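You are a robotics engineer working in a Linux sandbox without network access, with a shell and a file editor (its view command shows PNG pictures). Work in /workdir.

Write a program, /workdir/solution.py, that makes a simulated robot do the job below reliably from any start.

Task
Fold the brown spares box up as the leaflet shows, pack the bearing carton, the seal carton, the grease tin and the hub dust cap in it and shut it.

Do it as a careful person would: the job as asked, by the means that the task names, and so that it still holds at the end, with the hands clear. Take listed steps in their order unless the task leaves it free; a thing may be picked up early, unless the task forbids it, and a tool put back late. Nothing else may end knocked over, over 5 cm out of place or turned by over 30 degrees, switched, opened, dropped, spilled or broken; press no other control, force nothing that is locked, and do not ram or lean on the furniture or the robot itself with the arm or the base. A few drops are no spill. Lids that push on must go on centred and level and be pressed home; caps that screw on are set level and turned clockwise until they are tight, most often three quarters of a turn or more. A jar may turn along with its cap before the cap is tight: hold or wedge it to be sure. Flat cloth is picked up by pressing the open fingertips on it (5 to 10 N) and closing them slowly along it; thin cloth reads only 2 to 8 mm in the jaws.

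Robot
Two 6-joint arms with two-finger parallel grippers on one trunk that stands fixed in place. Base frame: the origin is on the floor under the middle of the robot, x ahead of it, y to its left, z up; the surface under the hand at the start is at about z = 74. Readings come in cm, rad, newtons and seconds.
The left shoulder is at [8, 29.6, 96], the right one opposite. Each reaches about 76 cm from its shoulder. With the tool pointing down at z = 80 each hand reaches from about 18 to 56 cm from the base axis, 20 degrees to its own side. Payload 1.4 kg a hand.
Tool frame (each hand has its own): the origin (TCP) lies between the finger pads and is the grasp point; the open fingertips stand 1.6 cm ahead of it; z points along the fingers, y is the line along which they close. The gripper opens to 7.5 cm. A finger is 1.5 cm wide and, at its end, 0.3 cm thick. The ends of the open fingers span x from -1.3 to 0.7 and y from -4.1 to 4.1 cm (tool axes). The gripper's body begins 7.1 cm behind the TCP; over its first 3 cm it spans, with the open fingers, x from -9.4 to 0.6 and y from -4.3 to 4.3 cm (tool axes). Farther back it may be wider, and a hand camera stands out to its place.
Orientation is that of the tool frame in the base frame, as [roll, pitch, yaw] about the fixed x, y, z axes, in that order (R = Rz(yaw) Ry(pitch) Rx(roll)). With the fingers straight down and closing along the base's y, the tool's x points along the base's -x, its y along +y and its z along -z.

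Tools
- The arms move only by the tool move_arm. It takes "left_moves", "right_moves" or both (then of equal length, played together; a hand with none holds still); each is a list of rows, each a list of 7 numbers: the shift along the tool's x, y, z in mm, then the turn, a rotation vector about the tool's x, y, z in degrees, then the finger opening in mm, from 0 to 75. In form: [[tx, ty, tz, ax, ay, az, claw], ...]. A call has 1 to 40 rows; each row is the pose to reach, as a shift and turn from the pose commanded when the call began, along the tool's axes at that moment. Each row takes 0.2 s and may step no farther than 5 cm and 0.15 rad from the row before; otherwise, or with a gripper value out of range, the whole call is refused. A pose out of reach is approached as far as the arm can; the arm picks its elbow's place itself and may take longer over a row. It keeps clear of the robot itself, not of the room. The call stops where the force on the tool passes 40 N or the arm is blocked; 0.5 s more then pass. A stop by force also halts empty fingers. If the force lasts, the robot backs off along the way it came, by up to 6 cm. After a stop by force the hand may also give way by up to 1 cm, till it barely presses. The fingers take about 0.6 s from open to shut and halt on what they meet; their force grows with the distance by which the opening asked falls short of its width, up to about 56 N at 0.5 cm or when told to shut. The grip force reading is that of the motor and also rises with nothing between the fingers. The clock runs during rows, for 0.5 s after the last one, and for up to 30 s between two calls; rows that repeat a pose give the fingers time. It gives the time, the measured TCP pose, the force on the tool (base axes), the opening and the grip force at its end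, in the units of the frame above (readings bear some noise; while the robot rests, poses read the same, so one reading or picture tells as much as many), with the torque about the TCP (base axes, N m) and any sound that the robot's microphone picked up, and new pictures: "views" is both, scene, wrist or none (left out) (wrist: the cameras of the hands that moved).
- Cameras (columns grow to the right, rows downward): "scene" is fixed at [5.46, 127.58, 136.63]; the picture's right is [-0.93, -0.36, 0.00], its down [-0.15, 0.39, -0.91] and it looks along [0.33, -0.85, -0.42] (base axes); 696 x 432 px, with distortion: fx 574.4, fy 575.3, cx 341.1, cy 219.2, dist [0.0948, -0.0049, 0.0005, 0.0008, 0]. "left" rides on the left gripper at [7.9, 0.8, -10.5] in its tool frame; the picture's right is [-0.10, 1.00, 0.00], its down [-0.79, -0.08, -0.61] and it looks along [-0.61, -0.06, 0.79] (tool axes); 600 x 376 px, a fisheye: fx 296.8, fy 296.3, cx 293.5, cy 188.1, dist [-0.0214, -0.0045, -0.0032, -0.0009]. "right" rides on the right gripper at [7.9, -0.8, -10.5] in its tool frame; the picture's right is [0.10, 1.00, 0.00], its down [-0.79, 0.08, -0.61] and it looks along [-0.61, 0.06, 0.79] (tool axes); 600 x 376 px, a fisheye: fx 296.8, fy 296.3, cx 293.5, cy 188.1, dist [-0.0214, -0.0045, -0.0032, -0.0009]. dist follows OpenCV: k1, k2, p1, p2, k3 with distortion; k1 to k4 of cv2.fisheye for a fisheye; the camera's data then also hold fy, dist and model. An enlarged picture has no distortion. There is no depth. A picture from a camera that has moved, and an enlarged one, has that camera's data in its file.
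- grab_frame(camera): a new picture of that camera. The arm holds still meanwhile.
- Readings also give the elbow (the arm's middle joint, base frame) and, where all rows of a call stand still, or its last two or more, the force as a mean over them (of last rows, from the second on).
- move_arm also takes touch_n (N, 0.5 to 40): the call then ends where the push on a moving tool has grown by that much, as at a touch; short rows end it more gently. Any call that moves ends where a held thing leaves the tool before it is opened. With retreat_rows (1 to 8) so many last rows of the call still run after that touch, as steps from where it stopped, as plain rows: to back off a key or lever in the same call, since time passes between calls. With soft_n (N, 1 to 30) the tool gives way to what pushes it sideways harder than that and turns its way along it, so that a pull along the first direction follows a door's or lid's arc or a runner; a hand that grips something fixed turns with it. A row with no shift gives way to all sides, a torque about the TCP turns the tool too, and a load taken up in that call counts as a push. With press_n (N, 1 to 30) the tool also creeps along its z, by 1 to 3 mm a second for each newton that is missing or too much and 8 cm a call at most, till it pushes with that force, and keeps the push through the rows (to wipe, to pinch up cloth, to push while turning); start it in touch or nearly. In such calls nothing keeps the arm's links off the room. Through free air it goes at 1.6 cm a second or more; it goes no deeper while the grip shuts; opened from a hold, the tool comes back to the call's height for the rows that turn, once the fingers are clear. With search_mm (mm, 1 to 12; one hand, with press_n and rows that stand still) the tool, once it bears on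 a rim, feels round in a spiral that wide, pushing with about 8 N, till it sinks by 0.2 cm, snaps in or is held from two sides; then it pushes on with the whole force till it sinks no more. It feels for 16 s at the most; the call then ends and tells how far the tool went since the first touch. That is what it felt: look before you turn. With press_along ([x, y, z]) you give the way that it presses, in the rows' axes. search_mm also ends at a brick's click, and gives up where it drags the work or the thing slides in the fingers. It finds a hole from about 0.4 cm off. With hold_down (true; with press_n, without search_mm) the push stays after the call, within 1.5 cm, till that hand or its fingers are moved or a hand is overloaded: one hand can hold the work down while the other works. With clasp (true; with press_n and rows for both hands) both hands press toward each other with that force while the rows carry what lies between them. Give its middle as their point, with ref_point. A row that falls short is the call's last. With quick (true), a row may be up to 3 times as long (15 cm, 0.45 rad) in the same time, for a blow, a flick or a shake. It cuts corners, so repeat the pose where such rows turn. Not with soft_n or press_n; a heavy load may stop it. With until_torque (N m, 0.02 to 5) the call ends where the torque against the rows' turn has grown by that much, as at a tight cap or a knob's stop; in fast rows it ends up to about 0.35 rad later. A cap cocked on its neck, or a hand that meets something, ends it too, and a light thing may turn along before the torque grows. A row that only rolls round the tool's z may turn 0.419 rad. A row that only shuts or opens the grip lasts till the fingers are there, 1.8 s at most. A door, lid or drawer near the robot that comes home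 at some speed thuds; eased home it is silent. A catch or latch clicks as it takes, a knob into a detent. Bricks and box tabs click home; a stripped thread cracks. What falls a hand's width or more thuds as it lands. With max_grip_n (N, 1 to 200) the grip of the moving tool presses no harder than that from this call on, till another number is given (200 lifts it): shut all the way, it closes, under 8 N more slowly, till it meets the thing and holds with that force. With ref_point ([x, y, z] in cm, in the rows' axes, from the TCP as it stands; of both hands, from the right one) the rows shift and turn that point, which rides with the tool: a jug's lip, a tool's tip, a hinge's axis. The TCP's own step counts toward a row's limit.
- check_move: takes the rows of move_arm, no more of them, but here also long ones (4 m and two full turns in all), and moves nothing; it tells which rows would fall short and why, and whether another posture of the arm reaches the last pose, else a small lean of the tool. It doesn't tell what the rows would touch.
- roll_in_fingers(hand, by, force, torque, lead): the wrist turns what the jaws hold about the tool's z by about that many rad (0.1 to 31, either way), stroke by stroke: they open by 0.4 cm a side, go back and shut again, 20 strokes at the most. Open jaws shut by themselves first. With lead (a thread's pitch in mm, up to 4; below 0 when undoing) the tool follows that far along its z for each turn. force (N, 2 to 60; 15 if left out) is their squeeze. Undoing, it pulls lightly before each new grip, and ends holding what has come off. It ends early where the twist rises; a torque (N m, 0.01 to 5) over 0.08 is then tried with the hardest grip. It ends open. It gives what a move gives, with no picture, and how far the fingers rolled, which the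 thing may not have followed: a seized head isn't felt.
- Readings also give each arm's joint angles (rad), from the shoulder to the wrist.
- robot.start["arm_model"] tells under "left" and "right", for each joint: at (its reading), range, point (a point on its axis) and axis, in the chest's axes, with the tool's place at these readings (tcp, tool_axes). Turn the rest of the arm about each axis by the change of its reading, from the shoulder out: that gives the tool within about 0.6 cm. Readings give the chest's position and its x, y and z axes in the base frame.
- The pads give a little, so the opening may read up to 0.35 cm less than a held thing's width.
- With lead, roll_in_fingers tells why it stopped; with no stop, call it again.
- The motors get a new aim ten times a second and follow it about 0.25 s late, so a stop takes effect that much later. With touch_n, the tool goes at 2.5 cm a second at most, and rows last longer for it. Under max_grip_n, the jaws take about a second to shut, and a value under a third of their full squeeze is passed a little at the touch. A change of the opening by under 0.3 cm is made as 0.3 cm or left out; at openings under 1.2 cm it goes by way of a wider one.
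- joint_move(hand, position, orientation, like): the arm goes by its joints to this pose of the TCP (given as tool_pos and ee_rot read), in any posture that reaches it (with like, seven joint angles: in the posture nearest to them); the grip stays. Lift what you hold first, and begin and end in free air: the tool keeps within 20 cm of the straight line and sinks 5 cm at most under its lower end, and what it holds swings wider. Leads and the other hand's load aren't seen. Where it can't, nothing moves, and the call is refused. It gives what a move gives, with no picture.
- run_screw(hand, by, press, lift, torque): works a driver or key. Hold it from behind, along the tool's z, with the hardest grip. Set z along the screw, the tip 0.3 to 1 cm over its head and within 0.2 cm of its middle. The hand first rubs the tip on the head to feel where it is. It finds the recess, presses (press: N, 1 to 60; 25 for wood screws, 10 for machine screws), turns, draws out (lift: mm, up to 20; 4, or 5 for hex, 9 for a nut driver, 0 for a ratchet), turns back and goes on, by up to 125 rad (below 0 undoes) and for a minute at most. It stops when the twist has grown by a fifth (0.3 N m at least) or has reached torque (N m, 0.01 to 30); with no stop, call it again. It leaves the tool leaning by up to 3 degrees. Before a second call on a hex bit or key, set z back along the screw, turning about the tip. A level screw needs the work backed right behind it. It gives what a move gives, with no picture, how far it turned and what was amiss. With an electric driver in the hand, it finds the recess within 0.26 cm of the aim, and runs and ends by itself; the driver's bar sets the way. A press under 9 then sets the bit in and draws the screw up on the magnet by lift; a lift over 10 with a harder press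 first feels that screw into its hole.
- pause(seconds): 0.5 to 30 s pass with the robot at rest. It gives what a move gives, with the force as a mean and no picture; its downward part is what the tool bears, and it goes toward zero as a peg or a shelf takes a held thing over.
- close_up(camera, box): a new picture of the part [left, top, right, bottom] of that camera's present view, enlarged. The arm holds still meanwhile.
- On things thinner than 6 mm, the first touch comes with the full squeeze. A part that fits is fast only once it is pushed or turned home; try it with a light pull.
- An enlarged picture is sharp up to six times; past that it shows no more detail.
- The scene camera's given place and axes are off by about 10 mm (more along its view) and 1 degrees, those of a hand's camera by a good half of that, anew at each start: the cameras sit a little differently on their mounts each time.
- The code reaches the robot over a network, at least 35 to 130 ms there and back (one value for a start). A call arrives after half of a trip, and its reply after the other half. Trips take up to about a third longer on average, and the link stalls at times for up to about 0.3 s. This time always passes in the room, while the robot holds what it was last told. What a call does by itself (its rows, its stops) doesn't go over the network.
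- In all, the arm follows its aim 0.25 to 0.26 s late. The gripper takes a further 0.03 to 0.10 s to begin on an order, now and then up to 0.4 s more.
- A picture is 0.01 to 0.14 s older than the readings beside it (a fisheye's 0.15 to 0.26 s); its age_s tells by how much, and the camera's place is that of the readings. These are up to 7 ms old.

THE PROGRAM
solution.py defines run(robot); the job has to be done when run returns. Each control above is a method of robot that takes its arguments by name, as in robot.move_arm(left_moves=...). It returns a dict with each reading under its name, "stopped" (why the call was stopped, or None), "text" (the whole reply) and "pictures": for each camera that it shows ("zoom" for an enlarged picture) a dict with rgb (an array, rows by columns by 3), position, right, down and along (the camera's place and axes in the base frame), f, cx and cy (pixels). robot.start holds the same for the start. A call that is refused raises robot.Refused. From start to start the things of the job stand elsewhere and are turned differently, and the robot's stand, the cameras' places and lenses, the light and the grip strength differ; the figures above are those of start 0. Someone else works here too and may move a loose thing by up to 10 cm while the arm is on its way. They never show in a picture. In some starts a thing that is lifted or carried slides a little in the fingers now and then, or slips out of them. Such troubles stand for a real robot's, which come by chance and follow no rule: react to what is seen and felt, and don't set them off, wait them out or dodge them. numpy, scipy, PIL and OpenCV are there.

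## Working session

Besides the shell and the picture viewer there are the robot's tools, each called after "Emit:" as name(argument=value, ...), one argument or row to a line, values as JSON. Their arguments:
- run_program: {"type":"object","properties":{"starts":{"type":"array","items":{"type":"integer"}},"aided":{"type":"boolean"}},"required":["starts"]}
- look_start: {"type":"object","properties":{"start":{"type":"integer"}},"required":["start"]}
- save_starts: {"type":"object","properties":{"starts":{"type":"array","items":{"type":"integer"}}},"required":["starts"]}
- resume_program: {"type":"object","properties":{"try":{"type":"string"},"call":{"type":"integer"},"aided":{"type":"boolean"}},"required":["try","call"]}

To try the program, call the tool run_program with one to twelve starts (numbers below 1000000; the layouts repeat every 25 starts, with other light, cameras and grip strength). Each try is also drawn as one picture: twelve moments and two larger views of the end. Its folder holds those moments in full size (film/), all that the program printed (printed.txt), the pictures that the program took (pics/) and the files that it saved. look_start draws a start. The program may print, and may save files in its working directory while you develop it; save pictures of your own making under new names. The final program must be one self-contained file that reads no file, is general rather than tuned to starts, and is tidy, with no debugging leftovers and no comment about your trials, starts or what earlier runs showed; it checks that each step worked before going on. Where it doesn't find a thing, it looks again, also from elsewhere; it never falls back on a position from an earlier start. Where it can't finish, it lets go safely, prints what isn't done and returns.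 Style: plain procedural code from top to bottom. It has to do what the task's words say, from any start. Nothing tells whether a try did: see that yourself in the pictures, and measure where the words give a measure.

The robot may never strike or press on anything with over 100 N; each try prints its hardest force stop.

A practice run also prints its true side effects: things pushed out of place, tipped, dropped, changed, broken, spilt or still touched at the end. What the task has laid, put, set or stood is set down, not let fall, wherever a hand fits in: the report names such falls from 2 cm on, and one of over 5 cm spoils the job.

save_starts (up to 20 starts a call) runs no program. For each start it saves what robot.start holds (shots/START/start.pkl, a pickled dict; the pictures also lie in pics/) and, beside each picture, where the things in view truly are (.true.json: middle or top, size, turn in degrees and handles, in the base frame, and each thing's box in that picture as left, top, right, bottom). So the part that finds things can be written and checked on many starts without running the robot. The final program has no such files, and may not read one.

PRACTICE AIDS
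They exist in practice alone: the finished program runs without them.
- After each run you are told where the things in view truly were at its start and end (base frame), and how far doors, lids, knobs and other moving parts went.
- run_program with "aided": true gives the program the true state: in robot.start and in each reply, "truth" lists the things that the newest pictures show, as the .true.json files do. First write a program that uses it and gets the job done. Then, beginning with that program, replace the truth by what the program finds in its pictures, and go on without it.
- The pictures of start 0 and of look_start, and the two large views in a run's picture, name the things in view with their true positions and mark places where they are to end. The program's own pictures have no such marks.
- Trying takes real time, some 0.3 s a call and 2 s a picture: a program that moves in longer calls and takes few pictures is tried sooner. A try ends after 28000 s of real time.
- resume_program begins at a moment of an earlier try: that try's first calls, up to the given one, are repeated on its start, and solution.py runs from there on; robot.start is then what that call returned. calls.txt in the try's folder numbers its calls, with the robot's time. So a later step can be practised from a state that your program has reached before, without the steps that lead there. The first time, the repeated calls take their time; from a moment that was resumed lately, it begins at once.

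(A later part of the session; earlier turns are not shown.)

Emit:
run_program(
  starts=[10,11,1,6,12,15,16,19],
  aided=true,
)

```text
start 10: the program ran to its end; ended at 1353 s after 564 calls; force stops 1, the hardest at 40 N; side effects: none; picture: runs/062_start10/film.png
truly, at the start (base frame, cm): brown spares box middle [42.0, 8.5, 74.1], turned 19.0 degrees; bearing carton middle [31.8, 48.5, 75.0], turned 52.0 degrees; brown spares box inside top [41.9, 8.7, 74.3], turned 19.0 degrees; seal carton middle [52.9, 36.5, 74.9], turned 179.0 degrees; grease tin middle [66.2, -22.8, 75.1], turned 162.0 degrees; hub dust cap middle [46.9, -35.7, 75.1], turned -52.0 degrees; brown spares box lid middle [34.6, 30.4, 74.1], turned to 0.0 degrees (shut 90.0, open 0.0); brown spares box back wall middle [38.2, 19.7, 74.1], turned to -0.0 degrees (shut 90.0, open 0.0); brown spares box left lid wing middle [24.7, 27.5, 74.1], turned to 0.0 degrees (shut 90.0, open 0.0); brown spares box right lid wing middle [44.2, 34.1, 74.1], turned to 0.0 degrees (shut 90.0, open 0.0); brown spares box left back ear middle [27.5, 16.0, 74.1], turned to 0.0 degrees (shut 90.0, open 0.0); brown spares box right back ear middle [48.9, 23.3, 74.1], turned to 0.0 degrees (shut 90.0, open 0.0); brown spares box lid flap middle [31.1, 40.7, 74.1], turned to 0.0 degrees (shut 90.0, open 0.0); brown spares box left side middle [31.3, 4.9, 74.1], turned to 0.0 degrees (shut 90.0, open 0.0); brown spares box right side middle [52.7, 12.2, 74.1], turned to 0.0 degrees (shut 90.0, open 0.0); brown spares box front wall middle [45.8, -2.7, 74.1], turned to -0.0 degrees (shut 90.0, open 0.0)
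truly, at the end (base frame, cm): brown spares box middle [39.8, -1.5, 74.1], turned -24.0 degrees; seal carton middle [37.3, 3.2, 75.2], turned 157.0 degrees; brown spares box wall top middle [36.3, -9.6, 79.5], turned to 79.3 degrees (shut 90.0, open 0.0); brown spares box front wall middle [36.2, -9.9, 76.8], turned to 89.6 degrees (shut 90.0, open 0.0); brown spares box inner wall middle [36.5, -9.2, 77.0], turned to 99.8 degrees (shut 90.0, open 0.0); brown spares box lid flap middle [36.6, -8.8, 77.4], turned to 87.9 degrees (shut 90.0, open 0.0); brown spares box left back ear middle [38.1, 8.9, 76.8], turned to 89.9 degrees (shut 90.0, open 0.0); brown spares box back wall middle [43.6, 7.0, 76.8], turned to 87.7 degrees (shut 90.0, open 0.0); brown spares box left lid wing middle [32.5, 2.1, 77.4], turned to 90.0 degrees (shut 90.0, open 0.0); brown spares box left side middle [31.9, 2.0, 76.8], turned to 89.2 degrees (shut 90.0, open 0.0); brown spares box lid middle [40.1, -0.8, 79.5], turned to 91.9 degrees (shut 90.0, open 0.0); brown spares box right lid wing middle [47.4, -4.4, 77.4], turned to 92.3 degrees (shut 90.0, open 0.0); brown spares box right side middle [47.8, -5.0, 76.8], turned to 89.2 degrees (shut 90.0, open 0.0)
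truly, parts that move: brown spares box lid turns from 90 (shut) to 0 (open) degrees: 0 at the start, -1.1 to 91.9 on the way, 91.9 at the end; brown spares box back wall turns from 90 (shut) to 0 (open) degrees: -0 at the start, -1.1 to 90.6 on the way, 87.7 at the end; brown spares box left lid wing turns from 90 (shut) to 0 (open) degrees: 0 at the start, 0 to 152.6 on the way, 90 at the end; brown spares box right lid wing turns from 90 (shut) to 0 (open) degrees: 0 at the start, 0 to 156.9 on the way, 92.3 at the end; brown spares box left back ear turns from 90 (shut) to 0 (open) degrees: 0 at the start, -34.4 to 162.2 on the way, 89.9 at the end; brown spares box right back ear turns from 90 (shut) to 0 (open) degrees: 0 at the start, -44.2 to 160.4 on the way, 89.8 at the end; brown spares box lid flap turns from 90 (shut) to 0 (open) degrees: 0 at the start, -15.1 to 106.3 on the way, 87.9 at the end; brown spares box left side turns from 90 (shut) to 0 (open) degrees: 0 at the start, 0 to 149.6 on the way, 89.2 at the end

start 11: the program ran to its end; ended at 1325 s after 527 calls; force stops 0; side effects: none; picture: runs/062_start11/film.png
truly, at the start (base frame, cm): brown spares box middle [48.0, 4.2, 74.1], turned -169.0 degrees; bearing carton middle [43.8, 33.5, 75.0], turned -70.0 degrees; brown spares box inside top [48.0, 4.1, 74.3], turned -169.0 degrees; seal carton middle [42.5, 44.7, 74.9], turned -166.0 degrees; grease tin middle [65.4, -38.0, 75.1], turned 100.0 degrees; hub dust cap middle [33.2, -23.0, 75.1], turned 152.0 degrees; brown spares box right back ear middle [39.3, -9.5, 74.1], turned to 0.0 degrees (shut 90.0, open 0.0); brown spares box right side middle [36.9, 2.0, 74.1], turned to 0.0 degrees (shut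 90.0, open 0.0); brown spares box right lid wing middle [42.6, -20.8, 74.1], turned to 0.0 degrees (shut 90.0, open 0.0); brown spares box right front ear middle [34.6, 13.5, 74.1], turned to -0.0 degrees (shut 90.0, open 0.0); brown spares box back wall middle [50.3, -7.3, 74.1], turned to -0.0 degrees (shut 90.0, open 0.0); brown spares box lid middle [52.6, -18.4, 74.1], turned to 0.0 degrees (shut 90.0, open 0.0); brown spares box wall top middle [45.0, 18.8, 74.1], turned to -0.0 degrees (shut 90.0, open 0.0); brown spares box front wall middle [45.6, 15.8, 74.1], turned to -0.0 degrees (shut 90.0, open 0.0); brown spares box inner wall middle [44.5, 21.6, 74.1], turned to -0.0 degrees (shut 90.0, open 0.0); brown spares box lid flap middle [54.8, -29.0, 74.1], turned to 0.0 degrees (shut 90.0, open 0.0)
truly, at the end (base frame, cm): brown spares box middle [39.5, 2.4, 74.1], turned -157.0 degrees; brown spares box inside top [39.6, 2.3, 74.3], turned -157.0 degrees; brown spares box wall top middle [36.0, 10.6, 79.5], turned to 80.9 degrees (shut 90.0, open 0.0); brown spares box front wall middle [35.9, 10.9, 76.8], turned to 89.5 degrees (shut 90.0, open 0.0); brown spares box left front ear middle [41.3, 12.8, 76.8], turned to 89.6 degrees (shut 90.0, open 0.0); brown spares box inner wall middle [36.2, 10.2, 76.9], turned to 98.2 degrees (shut 90.0, open 0.0); brown spares box lid flap middle [36.3, 9.8, 77.3], turned to 88.0 degrees (shut 90.0, open 0.0); brown spares box right back ear middle [37.8, -7.9, 76.8], turned to 90.1 degrees (shut 90.0, open 0.0); brown spares box back wall middle [43.2, -6.1, 76.8], turned to 87.9 degrees (shut 90.0, open 0.0); brown spares box lid middle [39.8, 1.8, 79.5], turned to 91.8 degrees (shut 90.0, open 0.0); brown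 spares box right lid wing middle [32.3, -1.1, 77.4], turned to 93.9 degrees (shut 90.0, open 0.0); brown spares box right side middle [31.6, -1.0, 76.8], turned to 89.2 degrees (shut 90.0, open 0.0); brown spares box left lid wing middle [47.1, 5.4, 77.4], turned to 92.5 degrees (shut 90.0, open 0.0); brown spares box left side middle [47.5, 5.9, 76.8], turned to 89.2 degrees (shut 90.0, open 0.0)
truly, parts that move: brown spares box right back ear turns from 90 (shut) to 0 (open) degrees: 0 at the start, -27.8 to 161.9 on the way, 90.1 at the end; brown spares box right side turns from 90 (shut) to 0 (open) degrees: 0 at the start, 0 to 147.8 on the way, 89.2 at the end; brown spares box right lid wing turns from 90 (shut) to 0 (open) degrees: 0 at the start, 0 to 160.1 on the way, 93.9 at the end; brown spares box right front ear turns from 90 (shut) to 0 (open) degrees: -0 at the start, -27.8 to 151.9 on the way, 89.6 at the end; brown spares box back wall turns from 90 (shut) to 0 (open) degrees: -0 at the start, -1.3 to 90.5 on the way, 87.9 at the end; brown spares box lid turns from 90 (shut) to 0 (open) degrees: 0 at the start, -0.2 to 91.8 on the way, 91.8 at the end; brown spares box wall top turns from 90 (shut) to 0 (open) degrees: -0 at the start, -2.2 to 82.6 on the way, 80.9 at the end; brown spares box front wall turns from 90 (shut) to 0 (open) degrees: -0 at the start, -0.4 to 90.6 on the way, 89.5 at the end

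start 1: the program ran to its end; ended at 1316 s after 538 calls; force stops 0; side effects: none; picture: runs/062_start1/film.png
truly, at the start (base frame, cm): brown spares box middle [42.2, -10.9, 74.1], turned 27.0 degrees; bearing carton middle [32.6, 29.3, 75.0], turned 118.0 degrees; brown spares box inside top [42.1, -10.7, 74.3], turned 27.0 degrees; seal carton middle [55.0, 20.8, 74.9], turned -18.0 degrees; grease tin middle [31.3, -33.2, 75.1], turned 98.0 degrees; hub dust cap middle [66.8, -37.1, 75.1], turned -113.0 degrees; brown spares box left lid wing middle [22.5, 5.5, 74.1], turned to 0.0 degrees (shut 90.0, open 0.0); brown spares box left front ear middle [37.3, -26.4, 74.1], turned to -0.0 degrees (shut 90.0, open 0.0); brown spares box left side middle [32.1, -15.9, 74.1], turned to 0.0 degrees (shut 90.0, open 0.0); brown spares box lid middle [31.9, 9.8, 74.1], turned to 0.0 degrees (shut 90.0, open 0.0); brown spares box front wall middle [47.5, -21.5, 74.1], turned to -0.0 degrees (shut 90.0, open 0.0); brown spares box left back ear middle [26.8, -5.4, 74.1], turned to 0.0 degrees (shut 90.0, open 0.0); brown spares box wall top middle [48.8, -24.1, 74.1], turned to -0.0 degrees (shut 90.0, open 0.0); brown spares box back wall middle [36.9, -0.3, 74.1], turned to -0.0 degrees (shut 90.0, open 0.0); brown spares box inner wall middle [50.1, -26.8, 74.1], turned to -0.0 degrees (shut 90.0, open 0.0); brown spares box lid flap middle [27.0, 19.5, 74.1], turned to 0.0 degrees (shut 90.0, open 0.0)
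truly, at the end (base frame, cm): brown spares box middle [39.2, -2.2, 74.1], turned -22.0 degrees; brown spares box wall top middle [36.0, -10.5, 79.5], turned to 81.0 degrees (shut 90.0, open 0.0); brown spares box front wall middle [35.9, -10.8, 76.8], turned to 89.5 degrees (shut 90.0, open 0.0); brown spares box inner wall middle [36.1, -10.1, 76.9], turned to 98.1 degrees (shut 90.0, open 0.0); brown spares box lid flap middle [36.3, -9.7, 77.3], turned to 88.9 degrees (shut 90.0, open 0.0); brown spares box left back ear middle [37.0, 7.9, 76.8], turned to 93.6 degrees (shut 90.0, open 0.0); brown spares box back wall middle [42.6, 6.4, 76.8], turned to 88.7 degrees (shut 90.0, open 0.0); brown spares box lid middle [39.4, -1.7, 79.5], turned to 91.0 degrees (shut 90.0, open 0.0); brown spares box left lid wing middle [31.7, 1.0, 77.4], turned to 89.5 degrees (shut 90.0, open 0.0); brown spares box right lid wing middle [46.9, -5.0, 77.4], turned to 92.2 degrees (shut 90.0, open 0.0); brown spares box left side middle [31.1, 1.0, 76.8], turned to 89.2 degrees (shut 90.0, open 0.0); brown spares box right side middle [47.3, -5.4, 76.8], turned to 89.2 degrees (shut 90.0, open 0.0)
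truly, parts that move: brown spares box left lid wing turns from 90 (shut) to 0 (open) degrees: 0 at the start, 0 to 151.6 on the way, 89.5 at the end; brown spares box left front ear turns from 90 (shut) to 0 (open) degrees: -0 at the start, -37 to 152.3 on the way, 89.6 at the end; brown spares box left side turns from 90 (shut) to 0 (open) degrees: 0 at the start, 0 to 150.5 on the way, 89.2 at the end; brown spares box lid turns from 90 (shut) to 0 (open) degrees: 0 at the start, -0.8 to 91 on the way, 91 at the end; brown spares box front wall turns from 90 (shut) to 0 (open) degrees: -0 at the start, -0.3 to 90.6 on the way, 89.5 at the end; brown spares box left back ear turns from 90 (shut) to 0 (open) degrees: 0 at the start, -37.4 to 160.2 on the way, 93.6 at the end; brown spares box wall top turns from 90 (shut) to 0 (open) degrees: -0 at the start, -2.1 to 83.3 on the way, 81 at the end; brown spares box back wall turns from 90 (shut) to 0 (open) degrees: -0 at the start, -1.8 to 90.5 on the way, 88.7 at the end

start 6: the program ran to its end; ended at 1272 s after 530 calls; force stops 0; side effects: none; picture: runs/062_start6/film.png
truly, at the start (base frame, cm): brown spares box middle [47.0, -9.5, 74.1], turned 6.0 degrees; bearing carton middle [27.1, 23.2, 75.0], turned 175.0 degrees; brown spares box inside top [47.0, -9.3, 74.3], turned 6.0 degrees; seal carton middle [71.0, 26.6, 74.9], turned -118.0 degrees; grease tin middle [44.8, -43.1, 75.1], turned -4.0 degrees; hub dust cap middle [30.3, -32.7, 75.1], turned -163.0 degrees; brown spares box left lid wing middle [34.5, 12.8, 74.1], turned to 0.0 degrees (shut 90.0, open 0.0); brown spares box left back ear middle [34.6, 1.1, 74.1], turned to 0.0 degrees (shut 90.0, open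 0.0); brown spares box left front ear middle [37.0, -22.3, 74.1], turned to -0.0 degrees (shut 90.0, open 0.0); brown spares box lid middle [44.7, 13.5, 74.1], turned to 0.0 degrees (shut 90.0, open 0.0); brown spares box back wall middle [45.9, 2.3, 74.1], turned to -0.0 degrees (shut 90.0, open 0.0); brown spares box wall top middle [48.5, -24.2, 74.1], turned to -0.0 degrees (shut 90.0, open 0.0); brown spares box inner wall middle [48.8, -27.2, 74.1], turned to -0.0 degrees (shut 90.0, open 0.0); brown spares box front wall middle [48.2, -21.3, 74.1], turned to -0.0 degrees (shut 90.0, open 0.0); brown spares box lid flap middle [43.7, 24.3, 74.1], turned to 0.0 degrees (shut 90.0, open 0.0); brown spares box left side middle [35.8, -10.6, 74.1], turned to 0.0 degrees (shut 90.0, open 0.0)
truly, at the end (base frame, cm): brown spares box middle [38.6, -2.6, 74.1], turned -24.0 degrees; brown spares box wall top middle [35.1, -10.7, 79.5], turned to 85.0 degrees (shut 90.0, open 0.0); brown spares box front wall middle [34.9, -11.0, 76.8], turned to 89.5 degrees (shut 90.0, open 0.0); brown spares box inner wall middle [35.2, -10.4, 76.9], turned to 94.5 degrees (shut 90.0, open 0.0); brown spares box lid flap middle [35.4, -10.0, 77.3], turned to 87.1 degrees (shut 90.0, open 0.0); brown spares box left back ear middle [36.9, 7.8, 76.8], turned to 89.5 degrees (shut 90.0, open 0.0); brown spares box back wall middle [42.3, 5.9, 76.8], turned to 87.6 degrees (shut 90.0, open 0.0); brown spares box lid middle [38.9, -2.0, 79.5], turned to 92.2 degrees (shut 90.0, open 0.0); brown spares box left lid wing middle [31.3, 1.0, 77.4], turned to 91.7 degrees (shut 90.0, open 0.0); brown spares box left side middle [30.6, 0.9, 76.8], turned to 89.4 degrees (shut 90.0, open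 0.0); brown spares box right lid wing middle [46.2, -5.5, 77.4], turned to 91.9 degrees (shut 90.0, open 0.0); brown spares box right side middle [46.6, -6.1, 76.8], turned to 89.4 degrees (shut 90.0, open 0.0)
truly, parts that move: brown spares box left lid wing turns from 90 (shut) to 0 (open) degrees: 0 at the start, 0 to 156.2 on the way, 91.7 at the end; brown spares box left back ear turns from 90 (shut) to 0 (open) degrees: 0 at the start, -38.5 to 161.7 on the way, 89.5 at the end; brown spares box left front ear turns from 90 (shut) to 0 (open) degrees: -0 at the start, -38.1 to 152.1 on the way, 89.6 at the end; brown spares box lid turns from 90 (shut) to 0 (open) degrees: 0 at the start, -0.2 to 92.2 on the way, 92.2 at the end; brown spares box back wall turns from 90 (shut) to 0 (open) degrees: -0 at the start, -1.9 to 90.5 on the way, 87.6 at the end; brown spares box wall top turns from 90 (shut) to 0 (open) degrees: -0 at the start, -2.1 to 87 on the way, 85 at the end; brown spares box inner wall turns from 90 (shut) to 0 (open) degrees: -0 at the start, -0 to 128.4 on the way, 94.5 at the end; brown spares box front wall turns from 90 (shut) to 0 (open) degrees: -0 at the start, -0.3 to 90.6 on the way, 89.5 at the end

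start 12: the program ran to its end; ended at 1427 s after 593 calls; force stops 0; side effects: none; picture: runs/062_start12/film.png
truly, at the start (base frame, cm): brown spares box middle [48.2, -1.3, 74.1], turned -164.0 degrees; bearing carton middle [75.2, 20.9, 75.0], turned 149.0 degrees; brown spares box inside top [48.2, -1.5, 74.3], turned -164.0 degrees; seal carton middle [33.9, 28.2, 74.9], turned -29.0 degrees; grease tin middle [27.4, -10.5, 75.1], turned -91.0 degrees; hub dust cap middle [32.6, -43.8, 75.1], turned -32.0 degrees; brown spares box inner wall middle [43.3, 15.8, 74.1], turned to -0.0 degrees (shut 90.0, open 0.0); brown spares box wall top middle [44.1, 13.0, 74.1], turned to -0.0 degrees (shut 90.0, open 0.0); brown spares box right back ear middle [40.6, -15.7, 74.1], turned to 0.0 degrees (shut 90.0, open 0.0); brown spares box right front ear middle [34.1, 6.9, 74.1], turned to -0.0 degrees (shut 90.0, open 0.0); brown spares box right side middle [37.3, -4.4, 74.1], turned to 0.0 degrees (shut 90.0, open 0.0); brown spares box front wall middle [45.0, 10.1, 74.1], turned to -0.0 degrees (shut 90.0, open 0.0); brown spares box right lid wing middle [44.7, -26.7, 74.1], turned to 0.0 degrees (shut 90.0, open 0.0); brown spares box left front ear middle [55.8, 13.1, 74.1], turned to -0.0 degrees (shut 90.0, open 0.0); brown spares box back wall middle [51.4, -12.7, 74.1], turned to -0.0 degrees (shut 90.0, open 0.0); brown spares box lid middle [54.5, -23.5, 74.1], turned to 0.0 degrees (shut 90.0, open 0.0)
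truly, at the end (base frame, cm): brown spares box middle [39.8, 2.6, 74.1], turned -157.0 degrees; bearing carton middle [40.9, 7.3, 75.3], turned 113.0 degrees; brown spares box wall top middle [36.3, 10.7, 79.5], turned to 81.5 degrees (shut 90.0, open 0.0); brown spares box front wall middle [36.2, 11.1, 76.8], turned to 89.5 degrees (shut 90.0, open 0.0); brown spares box left front ear middle [41.6, 13.0, 76.8], turned to 89.6 degrees (shut 90.0, open 0.0); brown spares box inner wall middle [36.4, 10.4, 76.9], turned to 97.9 degrees (shut 90.0, open 0.0); brown spares box lid flap middle [36.6, 10.0, 77.4], turned to 87.4 degrees (shut 90.0, open 0.0); brown spares box right back ear middle [37.9, -7.8, 76.8], turned to 89.7 degrees (shut 90.0, open 0.0); brown spares box back wall middle [43.4, -5.9, 76.8], turned to 87.6 degrees (shut 90.0, open 0.0); brown spares box lid middle [40.0, 1.9, 79.5], turned to 92.0 degrees (shut 90.0, open 0.0); brown spares box right lid wing middle [32.4, -0.9, 77.4], turned to 91.1 degrees (shut 90.0, open 0.0); brown spares box right side middle [31.8, -0.8, 76.8], turned to 89.2 degrees (shut 90.0, open 0.0); brown spares box left lid wing middle [47.4, 5.5, 77.4], turned to 90.7 degrees (shut 90.0, open 0.0); brown spares box left side middle [47.7, 6.0, 76.8], turned to 89.7 degrees (shut 90.0, open 0.0)
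truly, parts that move: brown spares box inner wall turns from 90 (shut) to 0 (open) degrees: -0 at the start, -0 to 129.3 on the way, 97.9 at the end; brown spares box wall top turns from 90 (shut) to 0 (open) degrees: -0 at the start, -2.3 to 82.7 on the way, 81.5 at the end; brown spares box right back ear turns from 90 (shut) to 0 (open) degrees: 0 at the start, -32.1 to 161 on the way, 89.7 at the end; brown spares box right front ear turns from 90 (shut) to 0 (open) degrees: -0 at the start, -31.6 to 152.2 on the way, 89.6 at the end; brown spares box right side turns from 90 (shut) to 0 (open) degrees: 0 at the start, 0 to 149.2 on the way, 89.2 at the end; brown spares box front wall turns from 90 (shut) to 0 (open) degrees: -0 at the start, -0.4 to 90.6 on the way, 89.5 at the end; brown spares box right lid wing turns from 90 (shut) to 0 (open) degrees: 0 at the start, 0 to 155.1 on the way, 91.1 at the end; brown spares box left front ear turns from 90 (shut) to 0 (open) degrees: -0 at the start, -49.5 to 151.6 on the way, 89.6 at the end

start 15: the program ran to its end; ended at 1341 s after 549 calls; force stops 0; side effects: none; picture: runs/062_start15/film.png
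truly, at the start (base frame, cm): brown spares box middle [46.9, -5.4, 74.1], turned 152.0 degrees; bearing carton middle [28.8, 15.1, 75.0], turned -101.0 degrees; brown spares box inside top [46.8, -5.5, 74.3], turned 152.0 degrees; seal carton middle [65.2, 27.4, 74.9], turned 41.0 degrees; grease tin middle [56.9, -32.7, 75.1], turned -66.0 degrees; hub dust cap middle [56.3, -54.0, 75.1], turned 125.0 degrees; brown spares box right front ear middle [42.4, 10.3, 74.1], turned to -0.0 degrees (shut 90.0, open 0.0); brown spares box right side middle [36.9, -0.1, 74.1], turned to 0.0 degrees (shut 90.0, open 0.0); brown spares box lid flap middle [30.9, -35.4, 74.1], turned to 0.0 degrees (shut 90.0, open 0.0); brown spares box right back ear middle [31.4, -10.5, 74.1], turned to 0.0 degrees (shut 90.0, open 0.0); brown spares box front wall middle [52.4, 5.1, 74.1], turned to -0.0 degrees (shut 90.0, open 0.0); brown spares box wall top middle [53.8, 7.7, 74.1], turned to -0.0 degrees (shut 90.0, open 0.0); brown spares box inner wall middle [55.2, 10.3, 74.1], turned to -0.0 degrees (shut 90.0, open 0.0); brown spares box lid middle [36.0, -25.8, 74.1], turned to 0.0 degrees (shut 90.0, open 0.0); brown spares box back wall middle [41.3, -15.8, 74.1], turned to -0.0 degrees (shut 90.0, open 0.0); brown spares box right lid wing middle [26.8, -21.3, 74.1], turned to 0.0 degrees (shut 90.0, open 0.0)
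truly, at the end (base frame, cm): brown spares box middle [38.8, 2.3, 74.1], turned -158.0 degrees; brown spares box inside top [38.9, 2.2, 74.3], turned -158.0 degrees; brown spares box wall top middle [35.5, 10.5, 79.5], turned to 82.6 degrees (shut 90.0, open 0.0); brown spares box front wall middle [35.4, 10.8, 76.8], turned to 89.5 degrees (shut 90.0, open 0.0); brown spares box left front ear middle [40.9, 12.7, 76.8], turned to 89.6 degrees (shut 90.0, open 0.0); brown spares box inner wall middle [35.7, 10.2, 76.9], turned to 96.6 degrees (shut 90.0, open 0.0); brown spares box lid flap middle [35.9, 9.8, 77.3], turned to 87.5 degrees (shut 90.0, open 0.0); brown spares box right back ear middle [36.8, -8.0, 76.8], turned to 89.9 degrees (shut 90.0, open 0.0); brown spares box back wall middle [42.3, -6.3, 76.8], turned to 87.6 degrees (shut 90.0, open 0.0); brown spares box lid middle [39.1, 1.7, 79.5], turned to 92.1 degrees (shut 90.0, open 0.0); brown spares box left side middle [46.9, 5.5, 76.8], turned to 89.8 degrees (shut 90.0, open 0.0); brown spares box right lid wing middle [31.4, -1.1, 77.4], turned to 90.1 degrees (shut 90.0, open 0.0); brown spares box right side middle [30.8, -0.9, 76.8], turned to 89.2 degrees (shut 90.0, open 0.0)
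truly, parts that move: brown spares box right front ear turns from 90 (shut) to 0 (open) degrees: -0 at the start, -38.4 to 152.5 on the way, 89.8 at the end; brown spares box right side turns from 90 (shut) to 0 (open) degrees: 0 at the start, 0 to 150.8 on the way, 89.2 at the end; brown spares box lid flap turns from 90 (shut) to 0 (open) degrees: 0 at the start, -14.9 to 109.8 on the way, 87.5 at the end; brown spares box right back ear turns from 90 (shut) to 0 (open) degrees: 0 at the start, -38.8 to 161.8 on the way, 89.9 at the end; brown spares box front wall turns from 90 (shut) to 0 (open) degrees: -0 at the start, -0.4 to 90.6 on the way, 89.5 at the end; brown spares box wall top turns from 90 (shut) to 0 (open) degrees: -0 at the start, -2.3 to 85.1 on the way, 82.6 at the end; brown spares box inner wall turns from 90 (shut) to 0 (open) degrees: -0 at the start, -0 to 130.8 on the way, 96.6 at the end; brown spares box lid turns from 90 (shut) to 0 (open) degrees: 0 at the start, -1.3 to 92.1 on the way, 92.1 at the end

start 16: the program ran to its end; ended at 1345 s after 557 calls; force stops 1, the hardest at 40 N; side effects: none; picture: runs/062_start16/film.png
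truly, at the start (base frame, cm): brown spares box middle [45.1, 5.7, 74.1], turned 168.0 degrees; bearing carton middle [59.0, 42.8, 75.0], turned -142.0 degrees; brown spares box inside top [45.1, 5.5, 74.3], turned 168.0 degrees; seal carton middle [34.6, 37.8, 74.9], turned -157.0 degrees; grease tin middle [63.8, -28.0, 75.1], turned -157.0 degrees; hub dust cap middle [38.5, -38.4, 75.1], turned 161.0 degrees; brown spares box right front ear middle [36.6, 19.6, 74.1], turned to -0.0 degrees (shut 90.0, open 0.0); brown spares box right side middle [34.0, 8.1, 74.1], turned to 0.0 degrees (shut 90.0, open 0.0); brown spares box front wall middle [47.6, 17.3, 74.1], turned to -0.0 degrees (shut 90.0, open 0.0); brown spares box wall top middle [48.3, 20.2, 74.1], turned to -0.0 degrees (shut 90.0, open 0.0); brown spares box inner wall middle [48.9, 23.1, 74.1], turned to -0.0 degrees (shut 90.0, open 0.0); brown spares box lid flap middle [37.9, -27.5, 74.1], turned to 0.0 degrees (shut 90.0, open 0.0); brown spares box right back ear middle [31.6, -3.4, 74.1], turned to 0.0 degrees (shut 90.0, open 0.0); brown spares box left front ear middle [58.6, 14.8, 74.1], turned to -0.0 degrees (shut 90.0, open 0.0); brown spares box back wall middle [42.6, -5.8, 74.1], turned to -0.0 degrees (shut 90.0, open 0.0); brown spares box left side middle [56.2, 3.3, 74.1], turned to 0.0 degrees (shut 90.0, open 0.0)
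truly, at the end (base frame, cm): brown spares box middle [38.5, 1.3, 74.1], turned -156.0 degrees; bearing carton middle [39.3, 6.5, 75.3], turned 112.0 degrees; brown spares box inside top [38.5, 1.2, 74.3], turned -156.0 degrees; brown spares box wall top middle [34.9, 9.4, 79.5], turned to 80.7 degrees (shut 90.0, open 0.0); brown spares box left front ear middle [40.1, 11.7, 76.8], turned to 89.6 degrees (shut 90.0, open 0.0); brown spares box front wall middle [34.8, 9.7, 76.8], turned to 89.5 degrees (shut 90.0, open 0.0); brown spares box inner wall middle [35.0, 9.1, 76.9], turned to 98.4 degrees (shut 90.0, open 0.0); brown spares box lid flap middle [35.2, 8.7, 77.1], turned to 87.5 degrees (shut 90.0, open 0.0); brown spares box right back ear middle [36.7, -9.0, 76.8], turned to 90.4 degrees (shut 90.0, open 0.0); brown spares box back wall middle [42.2, -7.1, 76.8], turned to 88.1 degrees (shut 90.0, open 0.0); brown spares box right lid wing middle [31.1, -2.3, 77.3], turned to 89.5 degrees (shut 90.0, open 0.0); brown spares box right side middle [30.5, -2.2, 76.8], turned to 89.3 degrees (shut 90.0, open 0.0); brown spares box lid middle [38.7, 0.7, 79.4], turned to 92.3 degrees (shut 90.0, open 0.0); brown spares box left lid wing middle [46.1, 4.3, 77.3], turned to 89.9 degrees (shut 90.0, open 0.0); brown spares box left side middle [46.4, 4.8, 76.8], turned to 89.3 degrees (shut 90.0, open 0.0)
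truly, parts that move: brown spares box right front ear turns from 90 (shut) to 0 (open) degrees: -0 at the start, -40.4 to 152.1 on the way, 89.7 at the end; brown spares box right side turns from 90 (shut) to 0 (open) degrees: 0 at the start, 0 to 151.4 on the way, 89.3 at the end; brown spares box front wall turns from 90 (shut) to 0 (open) degrees: -0 at the start, -0.4 to 90.6 on the way, 89.5 at the end; brown spares box wall top turns from 90 (shut) to 0 (open) degrees: -0 at the start, -2.3 to 82.7 on the way, 80.7 at the end; brown spares box inner wall turns from 90 (shut) to 0 (open) degrees: -0 at the start, -0 to 130.4 on the way, 98.4 at the end; brown spares box lid flap turns from 90 (shut) to 0 (open) degrees: 0 at the start, -14.6 to 109.6 on the way, 87.5 at the end; brown spares box right back ear turns from 90 (shut) to 0 (open) degrees: 0 at the start, -40.8 to 160.4 on the way, 90.4 at the end; brown spares box left front ear turns from 90 (shut) to 0 (open) degrees: -0 at the start, -37.9 to 151.7 on the way, 89.6 at the end

start 19: the program ran to its end; ended at 1478 s after 606 calls; force stops 0; side effects: none; picture: runs/062_start19/film.png
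truly, at the start (base frame, cm): brown spares box middle [51.1, 7.1, 74.1], turned 153.0 degrees; bearing carton middle [72.3, 32.6, 75.0], turned -43.0 degrees; brown spares box inside top [51.0, 7.0, 74.3], turned 153.0 degrees; seal carton middle [30.5, 18.0, 74.9], turned -176.0 degrees; grease tin middle [49.1, -37.8, 75.1], turned -155.0 degrees; hub dust cap middle [55.9, -28.4, 75.1], turned 94.0 degrees; brown spares box right lid wing middle [31.4, -9.2, 74.1], turned to 0.0 degrees (shut 90.0, open 0.0); brown spares box lid middle [40.7, -13.5, 74.1], turned to 0.0 degrees (shut 90.0, open 0.0); brown spares box lid flap middle [35.9, -23.2, 74.1], turned to 0.0 degrees (shut 90.0, open 0.0); brown spares box right back ear middle [35.7, 1.7, 74.1], turned to 0.0 degrees (shut 90.0, open 0.0); brown spares box back wall middle [45.8, -3.4, 74.1], turned to -0.0 degrees (shut 90.0, open 0.0); brown spares box left lid wing middle [49.8, -18.5, 74.1], turned to 0.0 degrees (shut 90.0, open 0.0); brown spares box left back ear middle [55.9, -8.4, 74.1], turned to 0.0 degrees (shut 90.0, open 0.0); brown spares box right side middle [41.0, 12.2, 74.1], turned to 0.0 degrees (shut 90.0, open 0.0); brown spares box right front ear middle [46.3, 22.7, 74.1], turned to -0.0 degrees (shut 90.0, open 0.0); brown spares box left side middle [61.2, 2.1, 74.1], turned to 0.0 degrees (shut 90.0, open 0.0)
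truly, at the end (base frame, cm): brown spares box middle [38.2, 1.7, 74.1], turned -154.0 degrees; bearing carton middle [39.0, 6.4, 75.3], turned -155.0 degrees; brown spares box wall top middle [34.3, 9.7, 79.5], turned to 82.5 degrees (shut 90.0, open 0.0); brown spares box left front ear middle [39.4, 12.2, 76.8], turned to 89.6 degrees (shut 90.0, open 0.0); brown spares box front wall middle [34.1, 10.0, 76.8], turned to 89.5 degrees (shut 90.0, open 0.0); brown spares box inner wall middle [34.4, 9.4, 76.9], turned to 96.8 degrees (shut 90.0, open 0.0); brown spares box lid flap middle [34.6, 9.0, 77.3], turned to 87.4 degrees (shut 90.0, open 0.0); brown spares box right back ear middle [36.9, -8.7, 76.8], turned to 89.7 degrees (shut 90.0, open 0.0); brown spares box right front ear middle [29.1, 7.2, 76.8], turned to 89.6 degrees (shut 90.0, open 0.0); brown spares box back wall middle [42.2, -6.6, 76.8], turned to 87.6 degrees (shut 90.0, open 0.0); brown spares box right lid wing middle [31.0, -2.2, 77.4], turned to 90.6 degrees (shut 90.0, open 0.0); brown spares box right side middle [30.4, -2.1, 76.8], turned to 89.2 degrees (shut 90.0, open 0.0); brown spares box lid middle [38.5, 1.1, 79.5], turned to 92.1 degrees (shut 90.0, open 0.0); brown spares box left lid wing middle [45.6, 5.0, 77.4], turned to 91.9 degrees (shut 90.0, open 0.0); brown spares box left side middle [45.9, 5.6, 76.8], turned to 89.8 degrees (shut 90.0, open 0.0)
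truly, parts that move: brown spares box right lid wing turns from 90 (shut) to 0 (open) degrees: 0 at the start, 0 to 154.5 on the way, 90.6 at the end; brown spares box lid turns from 90 (shut) to 0 (open) degrees: 0 at the start, -0.2 to 92.1 on the way, 92.1 at the end; brown spares box lid flap turns from 90 (shut) to 0 (open) degrees: 0 at the start, -17.1 to 106.7 on the way, 87.4 at the end; brown spares box right back ear turns from 90 (shut) to 0 (open) degrees: 0 at the start, -35 to 161.8 on the way, 89.7 at the end; brown spares box back wall turns from 90 (shut) to 0 (open) degrees: -0 at the start, -1.3 to 90.6 on the way, 87.6 at the end; brown spares box left lid wing turns from 90 (shut) to 0 (open) degrees: 0 at the start, 0 to 156.2 on the way, 91.9 at the end; brown spares box left back ear turns from 90 (shut) to 0 (open) degrees: 0 at the start, -38 to 159.3 on the way, 89.5 at the end; brown spares box right side turns from 90 (shut) to 0 (open) degrees: 0 at the start, 0 to 149.8 on the way, 89.2 at the end
```

```bash
cd /workdir && grep -E 'Try|Not|Trace|route|calls|off its|cut short|folded, packed|shutting' runs/062_start*/out.txt | cut -c6-200
```

```text
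062_start1/out.txt:cut short: stopped in row 18 (right hand): the held thing left the tool; the commanded pose is now the measured one
062_start1/out.txt:[535] t1308 shutting the lid: 39.2,-2.6,-23 err 0.0,0.0,1.0 sh 0.96 B=90(89) lid=90(91) flap=74(89)
062_start1/out.txt:The box is folded, packed and shut.
062_start1/out.txt:calls 538 t 1316 cpu 75
062_start10/out.txt:cut short: stopped in row 3 (left hand): the force on the tool passed its limit at 40 N (the readings are from after the stop); the commanded pose is now the measured one
062_start10/out.txt:Trying again: a move was cut short: stopped in row 3 (left hand): the force on the tool passed its limit at 40 N (the readings are from after the stop); the commanded pose is 
062_start10/out.txt:cut short: stopped in row 4 (right hand): the held thing left the tool; the commanded pose is now the measured one
062_start10/out.txt:cut short: stopped in row 18 (right hand): the held thing left the tool; the commanded pose is now the measured one
062_start10/out.txt:[561] t1344 shutting the lid: 39.2,-2.1,-24 err 0.3,-0.2,0.7 sh 0.96 nBe=97(90) fBe=97(90) B=88(88) lid=95(92) flap=29(88)
062_start10/out.txt:The box is folded, packed and shut.
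062_start10/out.txt:calls 564 t 1353 cpu 79
062_start11/out.txt:cut short: stopped in row 18 (left hand): the held thing left the tool; the commanded pose is now the measured one
062_start11/out.txt:[524] t1316 shutting the lid: 39.0,2.5,-157 err 0.1,0.2,-0.2 sh 0.95 B=88(88) lid=91(92) flap=48(88)
062_start11/out.txt:The box is folded, packed and shut.
062_start11/out.txt:calls 527 t 1325 cpu 74
062_start12/out.txt:cut short: stopped in row 1 (left hand): the held thing left the tool; the commanded pose is now the measured one
062_start12/out.txt:Trying again: the seal carton slipped out of the fingers.
062_start12/out.txt:cut short: stopped in row 9 (right hand): the held thing left the tool; the commanded pose is now the measured one
062_start12/out.txt:cut short: stopped in row 18 (left hand): the held thing left the tool; the commanded pose is now the measured one
062_start12/out.txt:[590] t1418 shutting the lid: 38.9,2.5,-158 err 0.1,0.0,0.1 sh 0.93 nBe=97(90) B=89(88) lid=91(92) flap=44(87)
062_start12/out.txt:The box is folded, packed and shut.
062_start12/out.txt:calls 593 t 1427 cpu 83
062_start15/out.txt:cut short: stopped in row 18 (left hand): the held thing left the tool; the commanded pose is now the measured one
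062_start15/out.txt:[546] t1332 shutting the lid: 38.6,2.9,-157 err 0.0,-0.1,-0.1 sh 0.96 nBe=97(90) B=86(88) lid=104(92) flap=50(88)
062_start15/out.txt:The box is folded, packed and shut.
062_start15/out.txt:calls 549 t 1341 cpu 78
062_start16/out.txt:cut short: stopped in row 5 (right hand): the force on the tool passed its limit at 40 N (the readings are from after the stop); the commanded pose is now the measured one
062_start16/out.txt:Trying again: a move was cut short: stopped in row 5 (right hand): the force on the tool passed its limit at 40 N (the readings are from after the stop); the commanded pose is
062_start16/out.txt:cut short: stopped in row 18 (left hand): the held thing left the tool; the commanded pose is now the measured one
062_start16/out.txt:[554] t1336 shutting the lid: 38.7,2.1,-156 err -0.1,0.2,0.2 sh 0.95 B=86(88) lid=92(92) flap=48(88)
062_start16/out.txt:The box is folded, packed and shut.
062_start16/out.txt:calls 557 t 1345 cpu 76
062_start19/out.txt:Trying again: a pose is out of the left hand's reach.
062_start19/out.txt:cut short: stopped in row 4 (left hand): the held thing left the tool; the commanded pose is now the measured one
062_start19/out.txt:cut short: stopped in row 4 (left hand): the held thing left the tool; the commanded pose is now the measured one
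062_start19/out.txt:Trying again: the far front ear is out of reach.
062_start19/out.txt:cut short: stopped in row 18 (left hand): the held thing left the tool; the commanded pose is now the measured one
062_start19/out.txt:[603] t1468 shutting the lid: 38.3,1.7,-154 err -0.1,0.1,0.4 sh 0.94 nBe=97(90) B=88(88) lid=90(92) flap=50(87)
062_start19/out.txt:The box is folded, packed and shut.
062_start19/out.txt:calls 606 t 1478 cpu 83
062_start6/out.txt:cut short: stopped in row 9 (left hand): the held thing left the tool; the commanded pose is now the measured one
062_start6/out.txt:cut short: stopped in row 17 (right hand): the held thing left the tool; the commanded pose is now the measured one
062_start6/out.txt:cut short: stopped in row 6 (right hand): the held thing left the tool; the commanded pose is now the measured one
062_start6/out.txt:cut short: stopped in row 1 (left hand): the held thing left the tool; the commanded pose is now the measured one
062_start6/out.txt:[527] t1263 shutting the lid: 38.8,-2.4,-23 err -0.2,-0.1,0.9 sh 0.97 nBe=97(90) B=88(88) lid=92(92) flap=53(87)
062_start6/out.txt:The box is folded, packed and shut.
062_start6/out.txt:calls 530 t 1272 cpu 74
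```

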